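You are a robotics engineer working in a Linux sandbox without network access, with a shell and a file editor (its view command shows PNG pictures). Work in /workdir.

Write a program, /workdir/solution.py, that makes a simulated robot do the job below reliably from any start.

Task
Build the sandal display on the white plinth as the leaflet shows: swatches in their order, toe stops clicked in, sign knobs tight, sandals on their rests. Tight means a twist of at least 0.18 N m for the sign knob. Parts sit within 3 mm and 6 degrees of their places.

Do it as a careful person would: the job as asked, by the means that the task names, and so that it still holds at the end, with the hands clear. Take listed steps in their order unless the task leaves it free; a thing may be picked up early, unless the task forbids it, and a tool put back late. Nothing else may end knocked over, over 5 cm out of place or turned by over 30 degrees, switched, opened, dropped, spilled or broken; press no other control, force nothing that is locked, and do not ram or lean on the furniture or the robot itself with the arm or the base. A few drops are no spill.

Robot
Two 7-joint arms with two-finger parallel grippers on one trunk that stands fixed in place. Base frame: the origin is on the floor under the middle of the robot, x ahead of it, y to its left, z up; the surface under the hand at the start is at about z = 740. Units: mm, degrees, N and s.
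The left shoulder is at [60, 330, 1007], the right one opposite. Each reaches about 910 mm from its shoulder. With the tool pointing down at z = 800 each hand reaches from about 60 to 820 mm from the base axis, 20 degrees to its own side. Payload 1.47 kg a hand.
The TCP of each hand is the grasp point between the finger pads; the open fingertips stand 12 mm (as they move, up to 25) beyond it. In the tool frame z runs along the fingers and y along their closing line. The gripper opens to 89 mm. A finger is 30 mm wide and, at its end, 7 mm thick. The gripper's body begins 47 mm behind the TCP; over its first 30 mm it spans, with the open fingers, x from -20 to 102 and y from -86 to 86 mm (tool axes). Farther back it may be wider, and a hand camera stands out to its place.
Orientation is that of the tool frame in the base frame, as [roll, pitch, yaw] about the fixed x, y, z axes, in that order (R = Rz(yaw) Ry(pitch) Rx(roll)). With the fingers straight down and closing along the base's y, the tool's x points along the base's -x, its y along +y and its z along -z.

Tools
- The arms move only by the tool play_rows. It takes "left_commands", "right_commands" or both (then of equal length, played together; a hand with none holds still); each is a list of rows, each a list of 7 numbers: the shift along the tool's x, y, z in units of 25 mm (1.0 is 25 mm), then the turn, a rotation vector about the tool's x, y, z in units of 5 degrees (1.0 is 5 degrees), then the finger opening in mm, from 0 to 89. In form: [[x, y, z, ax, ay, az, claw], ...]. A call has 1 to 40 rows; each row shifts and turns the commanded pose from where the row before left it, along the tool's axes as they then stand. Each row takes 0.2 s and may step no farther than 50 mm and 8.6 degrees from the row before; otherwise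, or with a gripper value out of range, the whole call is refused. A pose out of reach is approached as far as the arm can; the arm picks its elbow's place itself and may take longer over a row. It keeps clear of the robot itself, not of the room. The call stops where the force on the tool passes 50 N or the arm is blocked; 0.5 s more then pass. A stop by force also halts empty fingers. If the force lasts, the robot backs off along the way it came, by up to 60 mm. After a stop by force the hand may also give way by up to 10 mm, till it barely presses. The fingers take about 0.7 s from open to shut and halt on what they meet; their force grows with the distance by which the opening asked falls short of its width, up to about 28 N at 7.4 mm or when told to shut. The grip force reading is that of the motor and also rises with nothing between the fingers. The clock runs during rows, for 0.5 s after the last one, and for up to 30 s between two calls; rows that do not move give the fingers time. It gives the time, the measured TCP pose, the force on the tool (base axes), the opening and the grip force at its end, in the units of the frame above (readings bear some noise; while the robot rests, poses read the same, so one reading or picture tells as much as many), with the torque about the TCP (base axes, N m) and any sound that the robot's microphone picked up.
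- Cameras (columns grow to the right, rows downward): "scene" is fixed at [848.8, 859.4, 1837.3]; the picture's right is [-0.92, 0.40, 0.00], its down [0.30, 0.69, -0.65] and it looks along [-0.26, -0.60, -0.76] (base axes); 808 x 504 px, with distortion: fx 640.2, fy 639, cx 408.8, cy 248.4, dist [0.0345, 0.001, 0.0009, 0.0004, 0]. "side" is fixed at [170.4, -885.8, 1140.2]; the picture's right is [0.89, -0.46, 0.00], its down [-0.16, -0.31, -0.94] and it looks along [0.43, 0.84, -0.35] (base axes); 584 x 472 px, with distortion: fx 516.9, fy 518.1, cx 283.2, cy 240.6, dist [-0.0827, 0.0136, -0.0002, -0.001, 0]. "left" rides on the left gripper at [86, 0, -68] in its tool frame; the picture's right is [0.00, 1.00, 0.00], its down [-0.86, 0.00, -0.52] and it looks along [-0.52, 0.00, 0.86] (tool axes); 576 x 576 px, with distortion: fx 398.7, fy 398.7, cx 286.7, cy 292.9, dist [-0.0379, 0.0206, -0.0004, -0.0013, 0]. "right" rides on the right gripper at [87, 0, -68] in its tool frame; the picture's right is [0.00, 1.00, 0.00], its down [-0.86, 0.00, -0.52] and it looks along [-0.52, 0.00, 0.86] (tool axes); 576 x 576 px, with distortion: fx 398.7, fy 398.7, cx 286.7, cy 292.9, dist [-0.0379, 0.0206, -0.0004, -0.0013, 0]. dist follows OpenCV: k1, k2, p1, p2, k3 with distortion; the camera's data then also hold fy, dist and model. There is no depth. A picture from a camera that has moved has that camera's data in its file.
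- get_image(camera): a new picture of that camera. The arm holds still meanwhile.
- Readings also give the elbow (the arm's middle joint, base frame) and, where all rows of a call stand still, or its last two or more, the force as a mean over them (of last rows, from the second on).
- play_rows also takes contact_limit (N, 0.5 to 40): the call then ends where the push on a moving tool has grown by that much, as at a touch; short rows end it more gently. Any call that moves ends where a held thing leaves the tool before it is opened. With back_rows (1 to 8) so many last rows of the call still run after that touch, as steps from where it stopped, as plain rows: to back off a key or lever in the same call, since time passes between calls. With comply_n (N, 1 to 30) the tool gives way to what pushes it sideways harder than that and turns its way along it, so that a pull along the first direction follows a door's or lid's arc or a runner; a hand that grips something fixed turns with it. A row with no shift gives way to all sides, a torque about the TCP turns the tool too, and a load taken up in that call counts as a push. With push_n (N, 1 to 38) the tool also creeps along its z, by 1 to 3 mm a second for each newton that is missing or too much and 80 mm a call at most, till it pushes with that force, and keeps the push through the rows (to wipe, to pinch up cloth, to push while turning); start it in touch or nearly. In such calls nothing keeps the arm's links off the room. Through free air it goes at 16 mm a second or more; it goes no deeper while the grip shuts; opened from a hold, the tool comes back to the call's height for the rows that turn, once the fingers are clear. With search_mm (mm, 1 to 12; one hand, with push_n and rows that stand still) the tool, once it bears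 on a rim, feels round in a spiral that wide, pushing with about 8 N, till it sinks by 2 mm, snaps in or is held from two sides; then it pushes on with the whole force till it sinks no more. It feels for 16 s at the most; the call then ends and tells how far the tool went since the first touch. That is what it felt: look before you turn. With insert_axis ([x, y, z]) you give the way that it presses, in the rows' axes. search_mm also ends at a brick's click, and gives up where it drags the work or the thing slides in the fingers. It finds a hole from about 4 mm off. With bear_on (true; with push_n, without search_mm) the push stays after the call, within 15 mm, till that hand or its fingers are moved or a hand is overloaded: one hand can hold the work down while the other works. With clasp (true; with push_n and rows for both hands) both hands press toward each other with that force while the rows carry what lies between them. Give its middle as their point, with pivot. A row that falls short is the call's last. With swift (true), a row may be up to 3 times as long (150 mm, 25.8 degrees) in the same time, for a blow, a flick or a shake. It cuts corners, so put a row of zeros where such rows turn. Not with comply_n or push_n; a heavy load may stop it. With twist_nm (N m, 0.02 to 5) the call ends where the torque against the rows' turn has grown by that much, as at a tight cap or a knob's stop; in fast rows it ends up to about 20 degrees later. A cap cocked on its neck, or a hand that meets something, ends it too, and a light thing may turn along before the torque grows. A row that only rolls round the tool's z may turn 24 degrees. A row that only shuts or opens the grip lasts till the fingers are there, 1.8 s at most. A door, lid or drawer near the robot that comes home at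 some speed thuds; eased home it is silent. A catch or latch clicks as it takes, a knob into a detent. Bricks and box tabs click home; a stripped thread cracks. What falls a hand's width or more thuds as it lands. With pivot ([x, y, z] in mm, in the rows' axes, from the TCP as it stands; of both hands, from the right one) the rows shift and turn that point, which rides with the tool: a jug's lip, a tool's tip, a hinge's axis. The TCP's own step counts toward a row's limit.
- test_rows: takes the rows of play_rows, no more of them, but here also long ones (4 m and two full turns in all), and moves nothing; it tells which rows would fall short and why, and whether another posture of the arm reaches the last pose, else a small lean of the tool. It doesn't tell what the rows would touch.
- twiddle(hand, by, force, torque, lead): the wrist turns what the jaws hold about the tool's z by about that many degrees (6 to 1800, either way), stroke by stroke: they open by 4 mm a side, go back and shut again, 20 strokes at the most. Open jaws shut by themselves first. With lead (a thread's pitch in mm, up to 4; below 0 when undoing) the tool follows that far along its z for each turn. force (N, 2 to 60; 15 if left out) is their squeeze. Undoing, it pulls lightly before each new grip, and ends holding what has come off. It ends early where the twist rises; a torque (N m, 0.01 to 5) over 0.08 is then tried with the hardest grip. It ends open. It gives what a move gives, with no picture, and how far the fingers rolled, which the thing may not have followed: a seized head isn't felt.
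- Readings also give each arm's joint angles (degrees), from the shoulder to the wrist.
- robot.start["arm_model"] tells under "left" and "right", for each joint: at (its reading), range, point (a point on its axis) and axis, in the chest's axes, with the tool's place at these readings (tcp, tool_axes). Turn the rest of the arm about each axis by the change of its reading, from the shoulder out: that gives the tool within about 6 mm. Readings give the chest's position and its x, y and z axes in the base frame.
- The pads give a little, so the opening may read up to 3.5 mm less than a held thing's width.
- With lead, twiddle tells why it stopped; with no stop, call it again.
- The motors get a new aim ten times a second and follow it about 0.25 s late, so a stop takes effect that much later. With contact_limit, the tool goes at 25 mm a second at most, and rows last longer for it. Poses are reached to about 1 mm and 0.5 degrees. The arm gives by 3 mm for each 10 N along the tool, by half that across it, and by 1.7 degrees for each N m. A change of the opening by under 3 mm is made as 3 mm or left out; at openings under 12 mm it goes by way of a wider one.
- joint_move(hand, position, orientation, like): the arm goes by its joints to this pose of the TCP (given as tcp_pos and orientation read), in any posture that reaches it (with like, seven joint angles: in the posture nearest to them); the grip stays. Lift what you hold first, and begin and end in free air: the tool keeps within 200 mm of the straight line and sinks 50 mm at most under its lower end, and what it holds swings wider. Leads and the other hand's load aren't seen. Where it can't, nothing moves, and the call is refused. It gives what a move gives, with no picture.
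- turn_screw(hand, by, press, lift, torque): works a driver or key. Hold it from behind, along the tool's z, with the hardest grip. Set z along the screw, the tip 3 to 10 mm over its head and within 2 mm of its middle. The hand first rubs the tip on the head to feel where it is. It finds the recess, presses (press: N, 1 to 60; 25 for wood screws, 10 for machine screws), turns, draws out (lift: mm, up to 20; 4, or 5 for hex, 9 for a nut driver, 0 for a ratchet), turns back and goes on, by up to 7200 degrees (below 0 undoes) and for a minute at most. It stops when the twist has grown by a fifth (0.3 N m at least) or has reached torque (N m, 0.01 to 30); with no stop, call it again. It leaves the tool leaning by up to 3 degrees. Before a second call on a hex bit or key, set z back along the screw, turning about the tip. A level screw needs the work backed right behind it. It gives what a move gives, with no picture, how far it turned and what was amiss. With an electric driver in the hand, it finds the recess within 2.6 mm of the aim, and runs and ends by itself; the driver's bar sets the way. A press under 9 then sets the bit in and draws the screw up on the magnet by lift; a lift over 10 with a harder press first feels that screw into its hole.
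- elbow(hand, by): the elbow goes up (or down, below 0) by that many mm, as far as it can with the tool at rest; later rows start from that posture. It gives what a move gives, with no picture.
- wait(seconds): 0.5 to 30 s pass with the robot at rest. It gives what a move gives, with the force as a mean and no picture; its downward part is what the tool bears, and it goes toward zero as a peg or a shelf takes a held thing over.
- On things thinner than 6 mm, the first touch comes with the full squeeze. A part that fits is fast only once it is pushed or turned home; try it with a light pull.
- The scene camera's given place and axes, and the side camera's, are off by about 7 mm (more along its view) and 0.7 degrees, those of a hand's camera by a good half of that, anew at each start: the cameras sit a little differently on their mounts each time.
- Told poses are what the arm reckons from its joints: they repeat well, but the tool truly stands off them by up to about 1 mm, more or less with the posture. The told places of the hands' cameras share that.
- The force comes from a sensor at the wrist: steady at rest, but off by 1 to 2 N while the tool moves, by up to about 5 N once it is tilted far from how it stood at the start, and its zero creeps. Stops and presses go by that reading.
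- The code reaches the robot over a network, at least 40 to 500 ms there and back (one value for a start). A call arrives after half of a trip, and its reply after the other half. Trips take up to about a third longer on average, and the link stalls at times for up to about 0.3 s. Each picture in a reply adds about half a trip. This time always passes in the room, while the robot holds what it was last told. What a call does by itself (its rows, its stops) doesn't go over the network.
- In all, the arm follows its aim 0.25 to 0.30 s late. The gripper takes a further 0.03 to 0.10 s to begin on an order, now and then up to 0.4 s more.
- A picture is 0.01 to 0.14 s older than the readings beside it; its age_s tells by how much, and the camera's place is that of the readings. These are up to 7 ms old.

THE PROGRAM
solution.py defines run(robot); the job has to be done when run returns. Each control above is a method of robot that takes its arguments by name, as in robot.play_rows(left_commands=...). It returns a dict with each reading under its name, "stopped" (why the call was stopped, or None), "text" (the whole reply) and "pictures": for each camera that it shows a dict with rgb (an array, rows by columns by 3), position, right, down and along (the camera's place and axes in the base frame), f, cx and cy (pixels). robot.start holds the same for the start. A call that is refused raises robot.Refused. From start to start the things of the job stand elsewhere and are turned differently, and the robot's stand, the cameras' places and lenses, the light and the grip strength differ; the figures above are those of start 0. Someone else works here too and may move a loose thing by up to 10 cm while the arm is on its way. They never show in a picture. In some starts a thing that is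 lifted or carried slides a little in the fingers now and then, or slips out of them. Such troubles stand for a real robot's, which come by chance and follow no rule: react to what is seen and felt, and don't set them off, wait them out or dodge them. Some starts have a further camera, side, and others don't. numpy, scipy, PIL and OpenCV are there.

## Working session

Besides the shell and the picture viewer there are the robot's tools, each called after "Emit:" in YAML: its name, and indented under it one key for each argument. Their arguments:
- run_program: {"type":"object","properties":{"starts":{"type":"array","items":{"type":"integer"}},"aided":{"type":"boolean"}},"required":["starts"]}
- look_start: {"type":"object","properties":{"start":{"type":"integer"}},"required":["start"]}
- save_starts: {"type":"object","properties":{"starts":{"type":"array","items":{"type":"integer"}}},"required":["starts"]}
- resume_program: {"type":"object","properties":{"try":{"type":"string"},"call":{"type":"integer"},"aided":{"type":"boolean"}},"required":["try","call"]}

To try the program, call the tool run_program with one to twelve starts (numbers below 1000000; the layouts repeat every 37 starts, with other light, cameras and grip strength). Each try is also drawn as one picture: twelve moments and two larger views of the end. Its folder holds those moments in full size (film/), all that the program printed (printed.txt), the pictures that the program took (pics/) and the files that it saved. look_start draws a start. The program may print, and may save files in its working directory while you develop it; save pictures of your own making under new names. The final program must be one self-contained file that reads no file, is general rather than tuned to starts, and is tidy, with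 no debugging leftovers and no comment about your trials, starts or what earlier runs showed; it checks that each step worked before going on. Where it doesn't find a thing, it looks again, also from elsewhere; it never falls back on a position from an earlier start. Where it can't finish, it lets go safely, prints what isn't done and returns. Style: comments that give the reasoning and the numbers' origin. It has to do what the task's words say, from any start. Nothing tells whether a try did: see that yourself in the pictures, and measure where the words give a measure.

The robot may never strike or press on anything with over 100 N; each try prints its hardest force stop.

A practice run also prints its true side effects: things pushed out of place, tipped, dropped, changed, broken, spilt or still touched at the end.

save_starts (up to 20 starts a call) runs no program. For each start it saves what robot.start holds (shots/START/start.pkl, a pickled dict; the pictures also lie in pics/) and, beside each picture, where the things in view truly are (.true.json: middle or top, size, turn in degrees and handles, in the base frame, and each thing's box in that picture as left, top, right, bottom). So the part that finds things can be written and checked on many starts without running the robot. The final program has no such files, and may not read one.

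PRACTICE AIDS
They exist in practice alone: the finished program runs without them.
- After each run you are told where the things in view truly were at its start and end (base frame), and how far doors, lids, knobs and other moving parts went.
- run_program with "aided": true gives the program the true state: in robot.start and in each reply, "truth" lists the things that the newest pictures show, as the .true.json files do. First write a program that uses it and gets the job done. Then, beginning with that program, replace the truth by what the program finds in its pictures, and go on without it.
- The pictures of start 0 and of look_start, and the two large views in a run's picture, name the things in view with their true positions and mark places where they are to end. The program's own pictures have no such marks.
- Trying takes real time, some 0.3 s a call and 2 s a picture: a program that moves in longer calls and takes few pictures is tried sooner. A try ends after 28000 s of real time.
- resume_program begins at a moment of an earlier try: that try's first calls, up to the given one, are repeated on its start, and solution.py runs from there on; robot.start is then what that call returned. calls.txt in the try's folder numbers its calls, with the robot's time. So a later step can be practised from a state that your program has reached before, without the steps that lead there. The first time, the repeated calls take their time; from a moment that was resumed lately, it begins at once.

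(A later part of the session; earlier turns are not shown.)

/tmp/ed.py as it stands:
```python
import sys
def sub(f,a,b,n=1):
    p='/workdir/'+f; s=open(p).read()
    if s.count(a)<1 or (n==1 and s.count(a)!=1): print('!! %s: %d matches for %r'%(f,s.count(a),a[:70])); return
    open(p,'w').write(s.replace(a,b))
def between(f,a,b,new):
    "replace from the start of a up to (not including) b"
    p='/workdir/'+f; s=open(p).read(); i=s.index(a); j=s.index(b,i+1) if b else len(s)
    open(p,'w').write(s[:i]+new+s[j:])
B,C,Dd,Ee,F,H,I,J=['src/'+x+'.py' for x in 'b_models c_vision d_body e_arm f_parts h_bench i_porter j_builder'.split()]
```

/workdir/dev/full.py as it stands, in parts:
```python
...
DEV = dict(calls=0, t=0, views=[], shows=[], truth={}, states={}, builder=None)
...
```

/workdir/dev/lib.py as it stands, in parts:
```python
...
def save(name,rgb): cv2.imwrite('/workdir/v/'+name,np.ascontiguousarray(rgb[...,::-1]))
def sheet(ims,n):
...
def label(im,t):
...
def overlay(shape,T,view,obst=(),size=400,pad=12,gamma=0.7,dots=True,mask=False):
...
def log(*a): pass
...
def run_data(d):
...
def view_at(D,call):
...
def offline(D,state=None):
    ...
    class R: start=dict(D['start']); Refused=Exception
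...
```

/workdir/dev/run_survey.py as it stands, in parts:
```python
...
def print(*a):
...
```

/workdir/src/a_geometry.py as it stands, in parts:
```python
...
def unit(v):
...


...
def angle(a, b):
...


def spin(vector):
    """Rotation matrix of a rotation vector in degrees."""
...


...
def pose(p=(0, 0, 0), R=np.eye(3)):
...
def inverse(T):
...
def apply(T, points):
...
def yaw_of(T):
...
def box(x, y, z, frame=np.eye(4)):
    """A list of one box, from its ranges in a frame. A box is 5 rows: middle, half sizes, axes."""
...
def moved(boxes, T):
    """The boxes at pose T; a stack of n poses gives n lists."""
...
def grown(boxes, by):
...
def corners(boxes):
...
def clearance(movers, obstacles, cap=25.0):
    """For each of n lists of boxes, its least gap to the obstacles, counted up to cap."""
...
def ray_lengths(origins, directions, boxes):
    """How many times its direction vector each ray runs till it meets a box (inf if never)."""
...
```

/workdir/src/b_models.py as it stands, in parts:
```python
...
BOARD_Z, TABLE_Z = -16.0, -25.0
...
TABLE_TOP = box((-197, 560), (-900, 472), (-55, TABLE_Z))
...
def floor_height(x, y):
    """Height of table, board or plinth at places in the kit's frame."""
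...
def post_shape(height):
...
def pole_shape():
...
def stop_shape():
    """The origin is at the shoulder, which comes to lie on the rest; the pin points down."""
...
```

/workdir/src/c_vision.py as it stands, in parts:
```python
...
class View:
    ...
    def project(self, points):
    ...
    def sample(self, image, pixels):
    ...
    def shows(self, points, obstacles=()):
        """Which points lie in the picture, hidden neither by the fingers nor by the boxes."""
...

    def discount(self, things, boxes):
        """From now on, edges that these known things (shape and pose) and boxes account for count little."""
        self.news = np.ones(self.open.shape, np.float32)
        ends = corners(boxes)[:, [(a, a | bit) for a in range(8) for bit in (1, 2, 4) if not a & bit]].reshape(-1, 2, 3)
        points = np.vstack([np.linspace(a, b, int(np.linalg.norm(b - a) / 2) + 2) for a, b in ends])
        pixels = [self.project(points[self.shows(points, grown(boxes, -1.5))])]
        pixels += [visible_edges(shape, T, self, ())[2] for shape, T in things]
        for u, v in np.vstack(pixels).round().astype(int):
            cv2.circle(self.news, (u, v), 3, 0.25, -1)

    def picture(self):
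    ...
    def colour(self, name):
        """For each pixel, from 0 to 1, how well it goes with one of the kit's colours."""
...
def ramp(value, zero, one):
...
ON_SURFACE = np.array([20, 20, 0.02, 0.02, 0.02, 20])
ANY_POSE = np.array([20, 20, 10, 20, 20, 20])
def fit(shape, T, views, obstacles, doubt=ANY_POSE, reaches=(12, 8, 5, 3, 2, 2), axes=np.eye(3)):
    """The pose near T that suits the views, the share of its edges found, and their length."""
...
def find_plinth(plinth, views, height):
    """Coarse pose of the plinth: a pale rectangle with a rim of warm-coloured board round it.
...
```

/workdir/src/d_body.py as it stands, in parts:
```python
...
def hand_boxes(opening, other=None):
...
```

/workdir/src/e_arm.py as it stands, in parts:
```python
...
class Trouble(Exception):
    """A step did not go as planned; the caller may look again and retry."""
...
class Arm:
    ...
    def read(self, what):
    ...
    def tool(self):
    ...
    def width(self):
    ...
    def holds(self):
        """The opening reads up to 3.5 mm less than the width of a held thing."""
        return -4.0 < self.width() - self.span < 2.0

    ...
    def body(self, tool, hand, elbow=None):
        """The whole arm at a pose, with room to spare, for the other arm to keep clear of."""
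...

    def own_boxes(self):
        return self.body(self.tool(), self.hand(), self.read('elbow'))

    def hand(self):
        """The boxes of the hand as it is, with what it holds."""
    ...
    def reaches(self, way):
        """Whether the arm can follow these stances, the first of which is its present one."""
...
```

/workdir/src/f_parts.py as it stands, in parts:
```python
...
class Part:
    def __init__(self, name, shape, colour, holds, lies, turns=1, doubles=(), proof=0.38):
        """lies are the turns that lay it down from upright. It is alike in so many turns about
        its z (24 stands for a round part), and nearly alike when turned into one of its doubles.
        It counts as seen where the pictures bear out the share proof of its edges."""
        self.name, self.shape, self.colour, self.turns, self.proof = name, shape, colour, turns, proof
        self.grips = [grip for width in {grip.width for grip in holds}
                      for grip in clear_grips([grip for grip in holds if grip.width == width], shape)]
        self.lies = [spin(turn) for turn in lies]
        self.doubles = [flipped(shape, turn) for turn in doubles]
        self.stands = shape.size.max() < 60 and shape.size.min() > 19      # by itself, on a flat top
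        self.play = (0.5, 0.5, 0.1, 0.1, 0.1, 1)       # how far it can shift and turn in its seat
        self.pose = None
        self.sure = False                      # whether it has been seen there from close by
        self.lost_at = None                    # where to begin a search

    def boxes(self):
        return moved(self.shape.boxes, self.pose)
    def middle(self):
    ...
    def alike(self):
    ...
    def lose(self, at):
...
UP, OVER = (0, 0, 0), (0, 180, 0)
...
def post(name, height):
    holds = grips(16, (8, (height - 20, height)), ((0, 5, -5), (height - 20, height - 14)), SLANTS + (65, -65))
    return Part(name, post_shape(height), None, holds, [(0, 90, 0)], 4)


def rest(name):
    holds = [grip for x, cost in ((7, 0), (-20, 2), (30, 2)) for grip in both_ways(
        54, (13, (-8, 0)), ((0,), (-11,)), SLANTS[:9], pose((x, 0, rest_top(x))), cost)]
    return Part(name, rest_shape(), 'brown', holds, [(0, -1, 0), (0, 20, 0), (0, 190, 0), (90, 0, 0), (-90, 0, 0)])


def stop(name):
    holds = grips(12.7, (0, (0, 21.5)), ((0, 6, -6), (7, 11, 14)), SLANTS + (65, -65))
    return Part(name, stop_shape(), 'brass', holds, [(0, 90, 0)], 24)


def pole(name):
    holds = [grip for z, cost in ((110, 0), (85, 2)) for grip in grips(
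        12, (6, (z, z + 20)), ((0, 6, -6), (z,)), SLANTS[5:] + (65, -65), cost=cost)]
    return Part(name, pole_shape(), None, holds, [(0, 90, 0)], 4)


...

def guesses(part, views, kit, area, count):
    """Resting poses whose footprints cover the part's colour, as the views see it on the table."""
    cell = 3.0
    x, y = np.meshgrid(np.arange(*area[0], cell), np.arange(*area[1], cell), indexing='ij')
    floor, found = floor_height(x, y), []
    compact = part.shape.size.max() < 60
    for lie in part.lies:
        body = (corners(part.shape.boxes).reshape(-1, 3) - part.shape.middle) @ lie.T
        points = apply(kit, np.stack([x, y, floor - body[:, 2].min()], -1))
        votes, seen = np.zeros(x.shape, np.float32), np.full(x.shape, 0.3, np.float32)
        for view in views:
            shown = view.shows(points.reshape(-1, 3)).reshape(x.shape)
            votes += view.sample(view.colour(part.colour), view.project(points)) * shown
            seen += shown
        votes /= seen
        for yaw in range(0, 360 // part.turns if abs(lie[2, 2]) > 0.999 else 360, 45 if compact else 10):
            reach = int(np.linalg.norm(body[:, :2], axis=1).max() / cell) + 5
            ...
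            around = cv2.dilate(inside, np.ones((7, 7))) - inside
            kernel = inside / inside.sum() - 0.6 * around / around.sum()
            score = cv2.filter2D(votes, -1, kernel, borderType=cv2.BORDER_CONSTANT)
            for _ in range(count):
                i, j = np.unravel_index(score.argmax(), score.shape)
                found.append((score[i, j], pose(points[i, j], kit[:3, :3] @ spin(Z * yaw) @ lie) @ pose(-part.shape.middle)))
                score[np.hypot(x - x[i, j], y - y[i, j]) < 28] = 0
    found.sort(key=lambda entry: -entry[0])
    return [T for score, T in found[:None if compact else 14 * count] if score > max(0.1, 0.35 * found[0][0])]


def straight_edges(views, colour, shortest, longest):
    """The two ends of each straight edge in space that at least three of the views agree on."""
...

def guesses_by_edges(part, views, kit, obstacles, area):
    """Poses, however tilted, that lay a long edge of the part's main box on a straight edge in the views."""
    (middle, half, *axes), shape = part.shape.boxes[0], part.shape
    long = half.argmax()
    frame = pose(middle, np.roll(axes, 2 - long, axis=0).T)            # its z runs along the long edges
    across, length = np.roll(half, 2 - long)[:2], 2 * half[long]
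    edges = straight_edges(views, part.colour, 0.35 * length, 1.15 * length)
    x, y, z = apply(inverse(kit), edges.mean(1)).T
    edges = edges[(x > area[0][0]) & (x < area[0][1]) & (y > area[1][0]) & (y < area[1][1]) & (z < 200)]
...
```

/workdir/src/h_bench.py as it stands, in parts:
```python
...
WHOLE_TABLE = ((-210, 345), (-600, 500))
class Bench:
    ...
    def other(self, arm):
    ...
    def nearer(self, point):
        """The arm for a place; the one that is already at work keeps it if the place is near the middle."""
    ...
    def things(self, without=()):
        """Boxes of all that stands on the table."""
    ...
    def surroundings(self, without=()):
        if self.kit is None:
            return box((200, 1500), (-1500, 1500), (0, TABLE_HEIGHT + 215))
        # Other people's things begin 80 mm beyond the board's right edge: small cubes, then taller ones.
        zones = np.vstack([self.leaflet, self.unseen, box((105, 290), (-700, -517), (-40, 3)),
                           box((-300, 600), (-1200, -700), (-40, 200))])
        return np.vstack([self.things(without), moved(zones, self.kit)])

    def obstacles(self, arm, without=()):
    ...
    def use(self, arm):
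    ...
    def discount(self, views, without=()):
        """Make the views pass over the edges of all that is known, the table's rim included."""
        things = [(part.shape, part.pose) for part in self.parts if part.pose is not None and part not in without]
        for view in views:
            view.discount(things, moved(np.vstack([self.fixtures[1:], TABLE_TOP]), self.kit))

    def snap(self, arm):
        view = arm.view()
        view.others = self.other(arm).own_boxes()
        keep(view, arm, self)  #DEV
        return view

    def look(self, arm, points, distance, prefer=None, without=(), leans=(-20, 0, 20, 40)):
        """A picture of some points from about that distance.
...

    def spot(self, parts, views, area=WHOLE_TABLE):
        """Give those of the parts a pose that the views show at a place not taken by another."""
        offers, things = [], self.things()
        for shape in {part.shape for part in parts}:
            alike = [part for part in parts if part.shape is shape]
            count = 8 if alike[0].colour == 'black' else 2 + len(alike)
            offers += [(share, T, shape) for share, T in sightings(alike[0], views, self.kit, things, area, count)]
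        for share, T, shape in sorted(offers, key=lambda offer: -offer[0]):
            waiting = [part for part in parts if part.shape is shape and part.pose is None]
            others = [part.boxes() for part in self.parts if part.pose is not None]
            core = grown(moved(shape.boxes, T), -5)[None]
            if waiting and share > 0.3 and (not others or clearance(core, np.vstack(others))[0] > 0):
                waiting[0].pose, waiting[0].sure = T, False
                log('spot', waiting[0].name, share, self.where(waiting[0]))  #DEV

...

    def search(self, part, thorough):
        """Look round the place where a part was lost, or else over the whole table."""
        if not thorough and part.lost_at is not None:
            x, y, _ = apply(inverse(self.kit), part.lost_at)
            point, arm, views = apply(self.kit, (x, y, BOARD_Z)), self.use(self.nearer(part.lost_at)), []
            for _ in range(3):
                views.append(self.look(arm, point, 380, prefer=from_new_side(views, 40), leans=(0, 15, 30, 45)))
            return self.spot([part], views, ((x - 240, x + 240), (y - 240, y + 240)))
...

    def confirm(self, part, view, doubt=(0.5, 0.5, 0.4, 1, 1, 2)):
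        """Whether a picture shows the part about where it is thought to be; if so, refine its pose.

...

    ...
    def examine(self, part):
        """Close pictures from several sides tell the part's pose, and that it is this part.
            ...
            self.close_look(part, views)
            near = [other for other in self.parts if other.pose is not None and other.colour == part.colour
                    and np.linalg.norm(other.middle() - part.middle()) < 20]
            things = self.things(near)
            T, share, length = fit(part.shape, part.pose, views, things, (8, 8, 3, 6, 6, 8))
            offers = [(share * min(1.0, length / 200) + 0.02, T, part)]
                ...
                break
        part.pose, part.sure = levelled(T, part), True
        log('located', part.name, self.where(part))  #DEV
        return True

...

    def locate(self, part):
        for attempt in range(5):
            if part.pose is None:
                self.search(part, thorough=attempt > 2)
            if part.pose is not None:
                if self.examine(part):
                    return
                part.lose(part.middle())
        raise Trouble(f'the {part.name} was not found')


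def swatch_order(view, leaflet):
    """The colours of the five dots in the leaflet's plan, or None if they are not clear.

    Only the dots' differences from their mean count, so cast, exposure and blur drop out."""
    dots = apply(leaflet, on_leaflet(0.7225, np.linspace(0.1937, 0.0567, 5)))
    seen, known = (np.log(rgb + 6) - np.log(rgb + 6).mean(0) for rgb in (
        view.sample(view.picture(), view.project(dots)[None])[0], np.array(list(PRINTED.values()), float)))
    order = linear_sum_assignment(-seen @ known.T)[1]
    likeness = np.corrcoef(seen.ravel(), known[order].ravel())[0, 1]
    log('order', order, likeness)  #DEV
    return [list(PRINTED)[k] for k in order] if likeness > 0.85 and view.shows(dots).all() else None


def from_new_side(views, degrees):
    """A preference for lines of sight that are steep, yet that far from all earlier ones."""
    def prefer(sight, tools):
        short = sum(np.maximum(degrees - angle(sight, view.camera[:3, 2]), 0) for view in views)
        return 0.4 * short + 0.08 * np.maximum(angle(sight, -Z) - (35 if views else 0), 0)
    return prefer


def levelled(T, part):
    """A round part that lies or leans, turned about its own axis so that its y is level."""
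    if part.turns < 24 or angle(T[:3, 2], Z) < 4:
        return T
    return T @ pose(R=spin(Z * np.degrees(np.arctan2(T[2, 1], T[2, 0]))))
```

View /workdir/v/a.png

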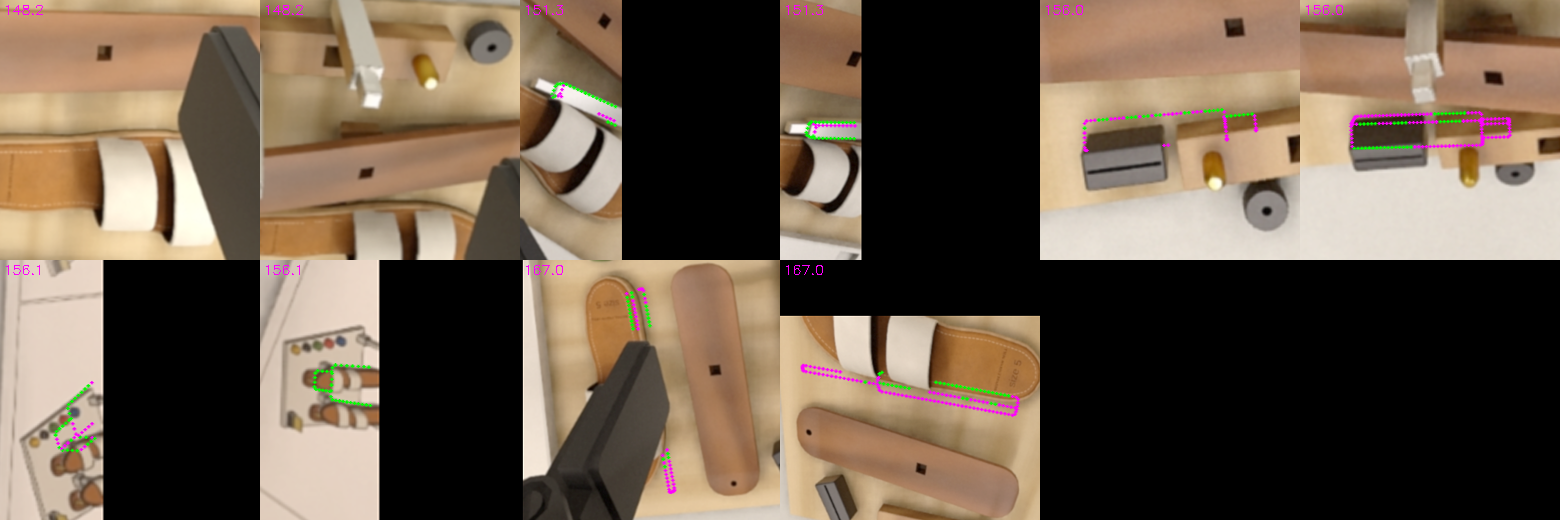

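```bash
cd /workdir; cat > /tmp/e1.py <<'E'
exec(open('/tmp/ed.py').read())
between(F,"def guesses_by_edges(",None,'''def poses_on_edges(part, views, kit, area):
    """Poses, however tilted, that lay a long edge of the part's main box on a straight edge in the views."""
    middle, half, *axes = part.shape.boxes[0]
    frame = pose(middle, np.roll(axes, 2 - half.argmax(), axis=0).T)           # its z runs along the long edges
    across, length = np.roll(half, 2 - half.argmax())[:2], 2 * half.max()
    edges = straight_edges(views, part.colour, 0.35 * length, 1.15 * length)
    x, y, z = apply(inverse(kit), edges.mean(1)).T
    edges = edges[(x > area[0][0]) & (x < area[0][1]) & (y > area[1][0]) & (y < area[1][1]) & (z < 200)]
    along = np.vstack([edges[:, 1] - edges[:, 0], edges[:, 0] - edges[:, 1]])
    level = unit(np.cross(Z, along) + 1e-6 * Y)
    lines = pose(np.tile(edges.mean(1), (2, 1)), np.stack([np.cross(level, unit(along)), level, unit(along)], -1))
    spare = np.maximum(length - np.linalg.norm(along, axis=1), 0)[:, None] / 2 * Z
    return np.concatenate([lines @ pose((*(across * corner), 0) + end * spare) @ inverse(frame) if not roll else
                           lines @ pose(R=spin(Z * roll)) @ pose((*(across * corner), 0) + end * spare) @ inverse(frame)
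                           for roll in range(0, 360 // part.turns, 30) for end in (1, -1)
                           for corner in itertools.product((1, -1), repeat=2)])


def poses_on_end(kit, area):
    """A bar that drops foot first may stay standing anywhere."""
    x, y, yaw = np.mgrid[area[0][0]:area[0][1]:4, area[1][0]:area[1][1]:4, 0:90:30].reshape(3, -1)
    return kit @ pose(np.c_[x, y, floor_height(x, y)], spin(yaw[:, None] * Z))


def likeliest(part, poses, views, obstacles):
    """Of many poses, a few distinct ones whose edges run most like the pictures' edges there."""
    shape, score = part.shape, np.zeros(len(poses))
    points, steps = (values[shape.sharp][::max(1, shape.sharp.sum() // 70)] for values in (shape.points, shape.steps))
    for view in views:
        blue = np.log(view.picture()[..., 2] + 20)
        gx, gy = cv2.Sobel(blue, -1, 1, 0), cv2.Sobel(blue, -1, 0, 1)
        # Directions at twice their angle, so that an edge counts alike whichever side is the brighter.
        grain = np.dstack([gy * gy - gx * gx, -2 * gx * gy]) / (np.hypot(gx, gy) + 0.3)[..., None] ** 2
        grain = cv2.GaussianBlur(grain, (0, 0), 2) * (view.news * view.open)[..., None]
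        grain[[0, -1]] = grain[:, [0, -1]] = 0
        for at in range(0, len(poses), 3000):
            some = poses[at:at + 3000]
            here, ahead, inner = (view.project(p @ np.swapaxes(some[:, :3, :3], 1, 2) + some[:, None, :3, 3])
                                  for p in (points, points + steps, 0.7 * points + 0.3 * shape.middle))
            u, v = np.moveaxis(unit(ahead - here), -1, 0)
            score[at:at + 3000] += (view.sample(grain, here) * np.dstack([u * u - v * v, 2 * u * v])).sum(2).mean(1)
            if part.colour:
                score[at:at + 3000] += 0.5 * view.sample(view.colour(part.colour), inner).mean(1)
    poses, kept = poses[np.argsort(-score)[:6000]], []
    poses = poses[clearance(moved(grown(shape.boxes, -4), poses), obstacles, 1) > 0]
    while len(poses) and len(kept) < 45:
        kept.append(poses[0])
        apart = (poses - poses[0])[:, :3] @ np.c_[shape.vertices, np.ones(len(shape.vertices))].T
        poses = poses[np.abs(apart).max((1, 2)) > 7]
    return kept


def sightings(part, views, kit, obstacles, area, count, fallen=False):
    """Distinct places where the part may be, as (share of its edges found, pose), the best first.

    A fallen part may lean on anything, or sit in a seat again; that search needs discounted views."""
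    def fitted(T, reaches):
        point = apply(T, part.shape.middle)
        near = sorted((view for view in views if view.shows(point[None])[0]),
                      key=lambda view: np.linalg.norm(view.eye - point))[:4]
        if not near:
            return 0.0, T
        scale = max(1.0, 350 / np.linalg.norm(near[0].eye - point))
        T, share, length = fit(part.shape, T, near, obstacles, ANY_POSE if fallen else (20, 20, 3, 12, 12, 20),
                               (scale * reaches[0],) + reaches)
        # Little of an outline proves little, and nothing stands in the table or hangs in the air.
        low = apply(inverse(kit) @ T, part.shape.vertices)
        over = (low[:, 2] - floor_height(low[:, 0], low[:, 1])).min()
        share *= min(1.0, length / 200) * ramp(over, -12, -3) * (1.0 if fallen else ramp(over, 45, 25))
        if fallen:
            share *= ramp(np.mean([view.shows(apply(T, part.shape.points)).mean() for view in near]), 0.3, 0.7)
        return share, T

    def distinct(entries, each):
        kept = []
        for share, T in sorted(entries, key=lambda entry: -entry[0]):
            point = apply(T, part.shape.middle)
            if share > 0.15 and sum(np.linalg.norm(apply(other, part.shape.middle) - point) < 15 for _, other in kept) < each:
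                kept.append((share, T))
        return kept

    poses = guesses(part, views, kit, area, count, (0, 18, 36) if fallen else (0,)) if part.colour else []
    if fallen:
        poses += part.seats
        if part.straight:
            poses += likeliest(part, poses_on_edges(part, views, kit, area), views, obstacles)
        if part.straight and not part.colour:
            poses += likeliest(part, poses_on_end(kit, area), views, obstacles)[:15]
    rough = distinct([fitted(T, (7, 3)) for T in poses], 4)
    return distinct([fitted(T, (3, 2, 2)) for _, T in rough[:6 * count]], 1)
''')
sub(F,'''    return np.concatenate([lines @ pose((*(across * corner), 0) + end * spare) @ inverse(frame) if not roll else
                           lines @ pose(R''','''    return np.concatenate([lines @ pose(R''')
sub(F,'''def guesses(part, views, kit, area, count):
    """Resting poses whose footprints cover the part's colour, as the views see it on the table."""''','''def guesses(part, views, kit, area, count, heights):
    """Resting poses, at these heights over the table, whose footprints cover the part's colour in the views."""''')
sub(F,"    for lie in part.lies:\n        body","    for lie, height in itertools.product(part.lies, heights):\n        body")
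sub(F,"np.stack([x, y, floor - body[:, 2].min()], -1)","np.stack([x, y, floor + height - body[:, 2].min()], -1)")
sub(F,"found[:None if compact else 14 * count]","found[:(250 if compact else 14) * count]")
sub(F,'''        self.play = (0.5''','''        self.straight = shape.boxes[0, 1].max() > 25                       # has long, straight edges
        self.play = (0.5''')
sub(F,'''        self.lost_at = None                    # where to begin a search
''','''        self.lost_at = None                    # where to begin a search
        self.seats = []                        # poses that it may have slid back into when it fell
''')
sub(F,"return Part(name, post_shape(height), None, holds, [(0, 90, 0)], 4)","return Part(name, post_shape(height), None, holds, [], 4, [OVER])")
sub(F,"return Part(name, pole_shape(), None, holds, [(0, 90, 0)], 4)","return Part(name, pole_shape(), None, holds, [], 4, [OVER])")
sub(F,"return Part(name, stop_shape(), 'brass', holds, [(0, 90, 0)], 24)","return Part(name, stop_shape(), 'brass', holds, [(0, 90, 0)], 24, [OVER])")
sub(F,"[(0, -1, 0), (0, 20, 0), (0, 190, 0), (90, 0, 0), (-90, 0, 0)])","[(0, -1, 0), (0, 20, 0)])")
E
python /tmp/e1.py; cat > /tmp/t6.py <<'E'
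exec(open('/workdir/dev/lib.py').read())
import time
ims=[]
for d in sorted(glob.glob('runs/026_*')):
    D=run_data(os.path.basename(d)); K=D['final']['kit']
    for k,(name,c,t,lost,first,last,state) in enumerate(D['drops']):
        if not any(w in name for w in sys.argv[1:]) or np.linalg.norm((c-lost)[:2])>250: continue
        D['states'][99]=state; b=offline(D,99); part=[p for p in b.parts if p.name==name][0]; part.seats=[D['states'][1]['parts'][name]['pose']]
        V=[view_at(D,v['call']) for v in D['views'] if first<v['call']<=last][:3]; x,y,_=apply(inverse(K),lost); area=((x-240,x+240),(y-240,y+240))
        t0=time.time(); things=np.vstack([b.things(),moved(b.leaflet,K)]); b.discount(V); R=sightings(part,V,K,things,area,3,True); t1=time.time()-t0
        cc=corners(part.shape.boxes).reshape(-1,3); cc=(cc.min(0)+cc.max(0))/2
        out=[(round(s,2),round(np.linalg.norm(apply(T,cc)-c)),round(angle(T[:3,2],Z))) for s,T in R]
        print(d[-3:],k,name,'tilt',t['tilt'],'%.1fs'%t1,[tuple(map(float,o)) for o in out[:4]])
        if out and out[0][1]>10: ims+=[label(overlay(part.shape,R[0][1],v,things,260,30),'%s.%d'%(d[-3:],k)) for v in V[:2]]
if ims: save('a.png',sheet(ims,6))
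E
python /tmp/t6.py post pole rest sign sandal ticket 2>&1 | cut -c1-200
```

```text
148 0 long post tilt 0 5.3s [(0.67, 220.0, 91.0), (0.6, 1.0, 0.0), (0.4, 17.0, 0.0), (0.39, 18.0, 0.0)]
148 1 short post tilt 64 6.7s [(0.52, 1.0, 63.0), (0.45, 183.0, 91.0), (0.43, 172.0, 94.0), (0.42, 168.0, 88.0)]
148 2 right sign pole tilt 0 5.4s [(0.65, 1.0, 1.0), (0.3, 31.0, 1.0), (0.28, 30.0, 1.0), (0.27, 51.0, 3.0)]
148 3 left sign pole tilt 83 6.1s [(0.58, 2.0, 83.0), (0.4, 38.0, 83.0), (0.4, 70.0, 97.0), (0.38, 19.0, 88.0)]
148 4 right shoe rest tilt 4 5.3s [(0.56, 4.0, 11.0), (0.39, 21.0, 11.0), (0.29, 37.0, 73.0), (0.28, 33.0, 75.0)]
148 6 sign tilt 91 4.8s [(0.7, 2.0, 92.0), (0.55, 52.0, 92.0), (0.55, 20.0, 88.0), (0.54, 22.0, 88.0)]
151 0 short post tilt 64 5.1s [(0.55, 1.0, 63.0), (0.43, 151.0, 88.0), (0.43, 150.0, 90.0), (0.42, 23.0, 89.0)]
151 1 long post tilt 90 5.9s [(0.69, 3.0, 90.0), (0.6, 19.0, 91.0), (0.43, 178.0, 126.0), (0.4, 28.0, 92.0)]
151 2 left sign pole tilt 86 6.2s [(0.69, 1.0, 86.0), (0.6, 70.0, 94.0), (0.54, 30.0, 85.0), (0.46, 39.0, 85.0)]
151 3 right sign pole tilt 83 7.4s [(0.51, 270.0, 92.0), (0.45, 4.0, 85.0), (0.44, 243.0, 93.0), (0.4, 16.0, 93.0)]
151 4 sign tilt 90 6.2s [(0.82, 1.0, 89.0), (0.58, 22.0, 89.0), (0.57, 22.0, 89.0), (0.55, 37.0, 91.0)]
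156 0 long post tilt 0 5.9s [(0.63, 1.0, 0.0), (0.37, 245.0, 1.0), (0.35, 175.0, 1.0), (0.33, 186.0, 1.0)]
156 1 short post tilt 52 5.7s [(0.33, 223.0, 85.0), (0.29, 16.0, 52.0), (0.28, 233.0, 86.0), (0.27, 220.0, 115.0)]
156 3 ticket tilt 6 1.2s [(0.4, 2.0, 7.0)]
156 4 sign tilt 103 6.1s [(0.66, 1.0, 102.0), (0.45, 39.0, 90.0), (0.41, 18.0, 91.0), (0.32, 34.0, 89.0)]
164 0 long post tilt 90 5.7s [(0.63, 2.0, 90.0), (0.49, 17.0, 89.0), (0.39, 237.0, 1.0), (0.36, 22.0, 91.0)]
164 1 right sign pole tilt 90 6.4s [(0.55, 71.0, 91.0), (0.55, 1.0, 90.0), (0.46, 22.0, 90.0), (0.43, 51.0, 93.0)]
164 2 left shoe rest tilt 10 7.1s [(0.73, 2.0, 9.0), (0.41, 22.0, 9.0), (0.4, 39.0, 30.0), (0.3, 16.0, 28.0)]
164 3 right sandal tilt 0 10.8s [(0.66, 1.0, 1.0)]
164 4 sign tilt 79 5.3s [(0.67, 1.0, 102.0), (0.59, 25.0, 89.0), (0.51, 27.0, 89.0), (0.33, 23.0, 150.0)]
167 0 right sign pole tilt 0 5.7s [(0.61, 1.0, 0.0), (0.29, 164.0, 1.0), (0.28, 209.0, 91.0), (0.26, 187.0, 93.0)]
167 1 left sign pole tilt 90 5.9s [(0.53, 1.0, 90.0), (0.49, 70.0, 90.0), (0.47, 20.0, 90.0), (0.43, 21.0, 91.0)]
167 2 right shoe rest tilt 60 5.9s [(0.47, 2.0, 60.0), (0.37, 20.0, 61.0), (0.26, 35.0, 66.0), (0.25, 17.0, 11.0)]
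167 3 left sandal tilt 11 8.4s [(0.54, 1.0, 11.0), (0.17, 18.0, 9.0)]
167 4 sign tilt 72 5.3s [(0.64, 1.0, 108.0), (0.47, 24.0, 92.0), (0.45, 31.0, 88.0), (0.43, 52.0, 73.0)]
```

View /workdir/v/a.png

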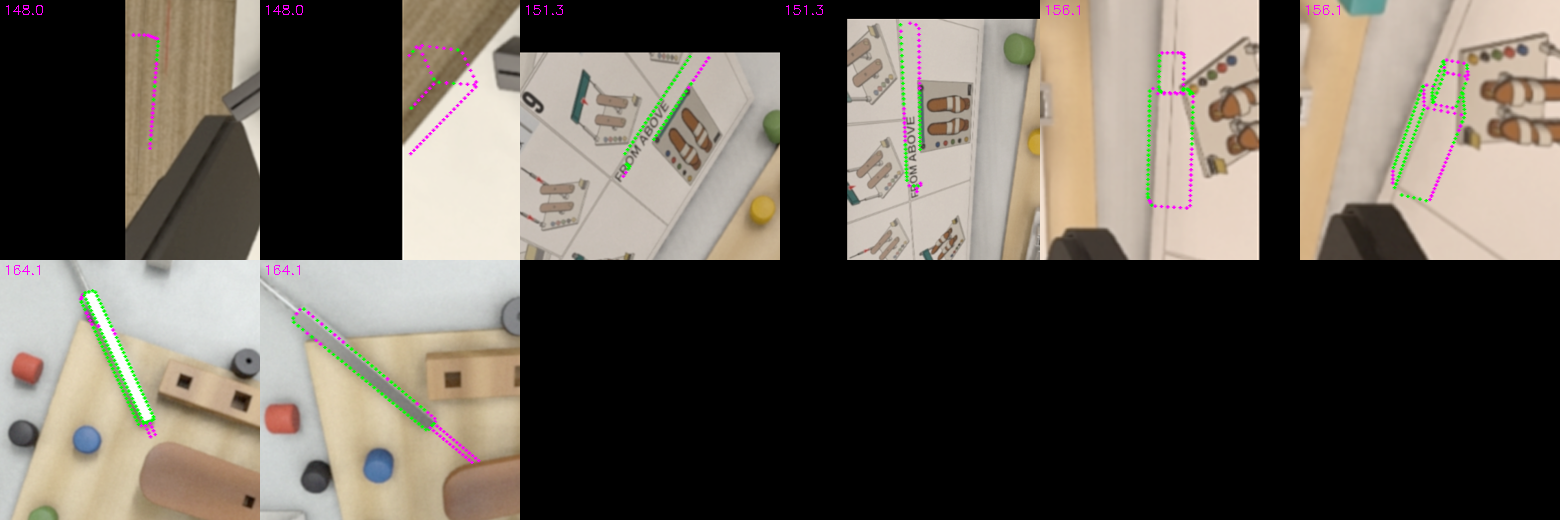

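```bash
cd /workdir; cat > /tmp/e1.py <<'E'
exec(open('/tmp/ed.py').read())
between(C,"    def discount(","        ends = corners(boxes)",'''    def discount(self, things, boxes, table, leaflet):
        """From now on, edges count little off the table, on the leaflet, and where known things
        (pairs of shape and pose) or the boxes account for them."""
        rays = self.rays(np.stack(np.meshgrid(*(np.arange(2, size, 4) for size in self.open.shape[::-1])), -1))
        on_table = ray_lengths(self.eye, rays, table) < ray_lengths(self.eye, rays, leaflet)
        on_table = on_table.reshape(len(self.open[2::4]), -1).astype(np.float32)
        self.news = 0.25 + 0.75 * cv2.resize(cv2.erode(on_table, np.ones((3, 3))), self.open.shape[::-1])
''')
sub(H,'''        """Make the views pass over the edges of all that is known, the table's rim included."""''','''        """Make the views pass over the edges of all that is known."""''')
sub(H,"view.discount(things, moved(np.vstack([self.fixtures[1:], TABLE_TOP]), self.kit))","view.discount(things, *(moved(boxes, self.kit) for boxes in (self.fixtures[1:], TABLE_TOP, self.leaflet)))")
sub(F,'''        if fallen:
            share *= ramp(np.mean(''','''        if fallen:
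            share *= ramp(clearance(moved(part.shape.boxes, T)[None], obstacles)[0], 14, 6)
            share *= ramp(np.mean(''')
sub(H,'''        return np.vstack([self.things(without), moved(zones, self.kit)])
''','''        boxes = [self.things(without), moved(zones, self.kit)]
        # A fallen part may stand in a seat again, or lean on something near the place of its fall.
        for part in self.parts:
            boxes += [moved(part.shape.boxes, T) for T in part.seats]
            if part.seats and part.pose is None:
                half, foot = 0.6 * part.shape.size.max(), (*part.lost_at[:2], self.kit[2, 3])
                boxes.append(box((-half, half), (-half, half), (-40, half), pose(foot)))
        return np.vstack(boxes)
''')
sub(H,'''    def spot(self, parts, views, area=WHOLE_TABLE):''','''    def spot(self, parts, views):''')
sub(H,"sightings(alike[0], views, self.kit, things, area, count)]","sightings(alike[0], views, self.kit, things, WHOLE_TABLE, count)]")
sub(H,'''            others = [part.boxes() for part in self.parts if part.pose is not None]
            core = grown(moved(shape.boxes, T), -5)[None]
            if waiting and share > 0.3 and (not others or clearance(core, np.vstack(others))[0] > 0):
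''','''            if waiting and share > 0.3 and self.vacant(shape, T):
''')
between(H,"    def search(self, part, thorough):","    def confirm(",'''    def vacant(self, shape, T):
        others = [part.boxes() for part in self.parts if part.pose is not None]
        return not others or clearance(grown(moved(shape.boxes, T), -5)[None], np.vstack(others))[0] > 0

    def searches(self, part):
        """Ever wider searches, as pictures and the area to scan: round the place of loss, then the whole table."""
        if part.lost_at is not None:
            x, y, _ = apply(inverse(self.kit), part.lost_at)
            point, views = apply(self.kit, (x, y, BOARD_Z)), []
            for distance in (380, 300):
                for _ in range(3):
                    views.append(self.look(self.use(self.nearer(point)), point, distance, from_new_side(views, 40),
                                           leans=(-15, 0, 15, 30, 45)))
                yield views, ((x - 240, x + 240), (y - 240, y + 240))
        for arm in sorted(self.arms, key=self.parked):
            for y in (330, 90):
                views = []
                for x in (-110, 190, -50, 130, 40):
                    views.append(self.look(self.use(arm), apply(self.kit, (x, y * arm.side, BOARD_Z)), 400,
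                                           from_new_side(views, 35), leans=(-15, 0, 15, 30, 45)))
                yield views, (WHOLE_TABLE[0], (y * arm.side - 260, y * arm.side + 260))

''')
between(H,"    def locate(self, part):","\n\ndef swatch_order",'''    def locate(self, part):
        """Make sure where a part is: by a close look where it is thought to be, or else at what a search turns up."""
        if part.pose is not None:
            if self.examine(part):
                return
            part.lose(part.middle())
        for views, area in self.searches(part):
            self.discount(views)
            offers = sightings(part, views, self.kit, self.things(), area, 6 if part.colour == 'black' else 3, fallen=True)
            log('search', part.name, [(round(share, 2), apply(inverse(self.kit) @ T, part.shape.middle).round()) for share, T in offers[:4]])  #DEV
            tried = []
            for share, T in offers:
                point = apply(T, part.shape.middle)
                new = all(np.linalg.norm(point - other) > part.shape.size.max() / 2 for other in tried)
                if new and len(tried) < 3 and share > 0.27 and self.vacant(part.shape, T):
                    tried.append(point)
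                    part.pose = T
                    if self.examine(part):
                        return
                    part.pose = None
        raise Trouble(f'the {part.name} was not found')

    def check_plinth(self):
        """The board is loose. If it has been pushed, all that stands on it has gone along."""
        views, arm = [], self.use(min(self.arms, key=self.parked))
        for _ in range(2):
            views.append(self.look(arm, self.kit[:3, 3], 380, from_new_side(views, 40), leans=(0, 15, 30, 45)))
        things = self.things()[3:]
        starts = [self.kit] + [T for T in [find_plinth(self.plinth, views, self.kit[2, 3])] if T is not None]
        T, share, _ = max((fit(self.plinth, T, views, things, ON_SURFACE, (16, 10, 5, 3, 2, 2)) for T in starts),
                          key=lambda result: result[1])
        motion = T @ inverse(self.kit)
        log('plinth', round(share, 2), (T - self.kit)[:3, 3], round(yaw_of(motion), 2))  #DEV
        if share > max(0.3, 0.08 + fit(self.plinth, self.kit, views, things, (0.1,) * 6, (2,))[1]) and (
                np.linalg.norm((T - self.kit)[:3, 3]) > 1.5 or abs(yaw_of(motion)) > 0.5):
            for part in self.parts:
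                if part.pose is not None and floor_height(*apply(inverse(self.kit), part.middle())[:2]) > TABLE_Z:
                    part.pose = motion @ part.pose
                part.seats = [motion @ seat for seat in part.seats]
            self.leaflet, self.kit = moved(self.leaflet, inverse(T) @ self.kit), T
''')
sub(H,'''            things = self.things(near)
''','''            things = self.things(near + [part])
            if not part.colour:
                self.discount([view for view in views if view.news is None], [part])
''')
sub(H,"near = [other for other in self.parts if other.pose is not None and other.colour == part.colour\n","near = [other for other in self.parts if other.pose is not None and other.colour == part.colour == 'black'\n")
sub(H,"        part.pose, part.sure = levelled(T, part), True\n","        part.pose, part.sure, part.seats = levelled(T, part), True, []\n")
sub(H,'''        view.others = self.other(arm).own_boxes()
''','''        view.others = self.other(arm).own_boxes(with_load=False)
''')
sub(Ee,'''    def own_boxes(self):
        return self.body(self.tool(), self.hand(), self.read('elbow'))
''','''    def own_boxes(self, with_load=True):
        return self.body(self.tool(), self.hand() if with_load else hand_boxes(self.width()), self.read('elbow'))
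''')
sub(Ee,'''        return -4.0 < self.width() - self.span < 2.0''','''        return max(self.span - 4.0, 0.6) < self.width() < self.span + 2.0''')
E
python /tmp/e1.py; python /tmp/t6.py post pole  2>&1 | cut -c1-200
```

```text
148 0 long post tilt 0 5.2s [(0.6, 1.0, 0.0), (0.4, 17.0, 0.0), (0.39, 18.0, 0.0), (0.35, 16.0, 2.0)]
148 1 short post tilt 64 5.7s [(0.52, 1.0, 63.0), (0.36, 20.0, 115.0), (0.34, 155.0, 103.0), (0.33, 161.0, 88.0)]
148 2 right sign pole tilt 0 4.9s [(0.65, 1.0, 1.0), (0.3, 31.0, 1.0), (0.28, 29.0, 1.0), (0.27, 51.0, 3.0)]
148 3 left sign pole tilt 83 6.0s [(0.58, 2.0, 83.0), (0.4, 38.0, 83.0), (0.4, 70.0, 97.0), (0.38, 19.0, 88.0)]
151 0 short post tilt 64 5.7s [(0.55, 1.0, 63.0), (0.42, 23.0, 89.0), (0.39, 155.0, 102.0), (0.37, 161.0, 88.0)]
151 1 long post tilt 90 5.5s [(0.69, 3.0, 90.0), (0.6, 19.0, 91.0), (0.41, 25.0, 89.0), (0.36, 29.0, 74.0)]
151 2 left sign pole tilt 86 6.3s [(0.69, 1.0, 86.0), (0.6, 70.0, 94.0), (0.54, 30.0, 85.0), (0.46, 39.0, 85.0)]
151 3 right sign pole tilt 83 5.9s [(0.45, 4.0, 85.0), (0.4, 16.0, 93.0), (0.39, 20.0, 79.0), (0.31, 73.0, 91.0)]
156 0 long post tilt 0 5.9s [(0.63, 1.0, 0.0), (0.3, 17.0, 2.0), (0.3, 130.0, 89.0), (0.28, 110.0, 88.0)]
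156 1 short post tilt 52 5.2s [(0.29, 16.0, 52.0), (0.26, 87.0, 3.0), (0.24, 88.0, 102.0), (0.21, 29.0, 4.0)]
164 0 long post tilt 90 5.6s [(0.63, 2.0, 90.0), (0.49, 17.0, 89.0), (0.36, 22.0, 91.0), (0.34, 16.0, 90.0)]
164 1 right sign pole tilt 90 6.2s [(0.55, 71.0, 91.0), (0.55, 1.0, 90.0), (0.46, 24.0, 90.0), (0.42, 51.0, 93.0)]
167 0 right sign pole tilt 0 5.6s [(0.58, 2.0, 0.0), (0.28, 209.0, 91.0), (0.27, 167.0, 2.0), (0.26, 187.0, 93.0)]
167 1 left sign pole tilt 90 6.0s [(0.42, 2.0, 90.0), (0.42, 70.0, 90.0), (0.33, 317.0, 93.0), (0.33, 31.0, 83.0)]
```

```bash
cd /workdir; ls; wc -l src/*; cat mk.sh; cat /tmp/ed.py
```

```text
__pycache__
dev
mk.sh
pics
runs
shots
solution.py
src
start0
v
   150 src/a_geometry.py
   263 src/b_models.py
   336 src/c_vision.py
    98 src/d_body.py
   305 src/e_arm.py
   352 src/f_parts.py
   411 src/h_bench.py
   342 src/i_porter.py
   302 src/j_builder.py
    14 src/z_run.py
  2573 total
#!/bin/bash
# mk.sh            final build (no #DEV lines)
# mk.sh dev [last [run-folder step]]   development build
cd /workdir
if [ "$1" = dev ]; then
  cat src/[0a-y]_*.py dev/full.py > solution.py
  [ -n "$2" ] && [ "$2" != all ] && echo "LAST = $2" >> solution.py
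  [ -n "$3" ] && python - "$3" "$4" <<'PY'
import pickle,sys,zlib,base64
D=pickle.load(open('runs/%s/data.pkl'%sys.argv[1],'rb')); k=int(sys.argv[2]); s=D['states'][k]
open('solution.py','a').write('RESUME = %r\n'%base64.b64encode(zlib.compress(pickle.dumps((k,s,D['start'])))).decode())
print('resume at call',s['call'])
PY
else
  cat src/[0a-z]_*.py | grep -v '#DEV$' > solution.py
fi
python -m py_compile solution.py && wc -l solution.py
import sys
def sub(f,a,b,n=1):
    p='/workdir/'+f; s=open(p).read()
    if s.count(a)<1 or (n==1 and s.count(a)!=1): print('!! %s: %d matches for %r'%(f,s.count(a),a[:70])); return
    open(p,'w').write(s.replace(a,b))
def between(f,a,b,new):
    "replace from the start of a up to (not including) b"
    p='/workdir/'+f; s=open(p).read(); i=s.index(a); j=s.index(b,i+1) if b else len(s)
    open(p,'w').write(s[:i]+new+s[j:])
B,C,Dd,Ee,F,H,I,J=['src/'+x+'.py' for x in 'b_models c_vision d_body e_arm f_parts h_bench i_porter j_builder'.split()]
```

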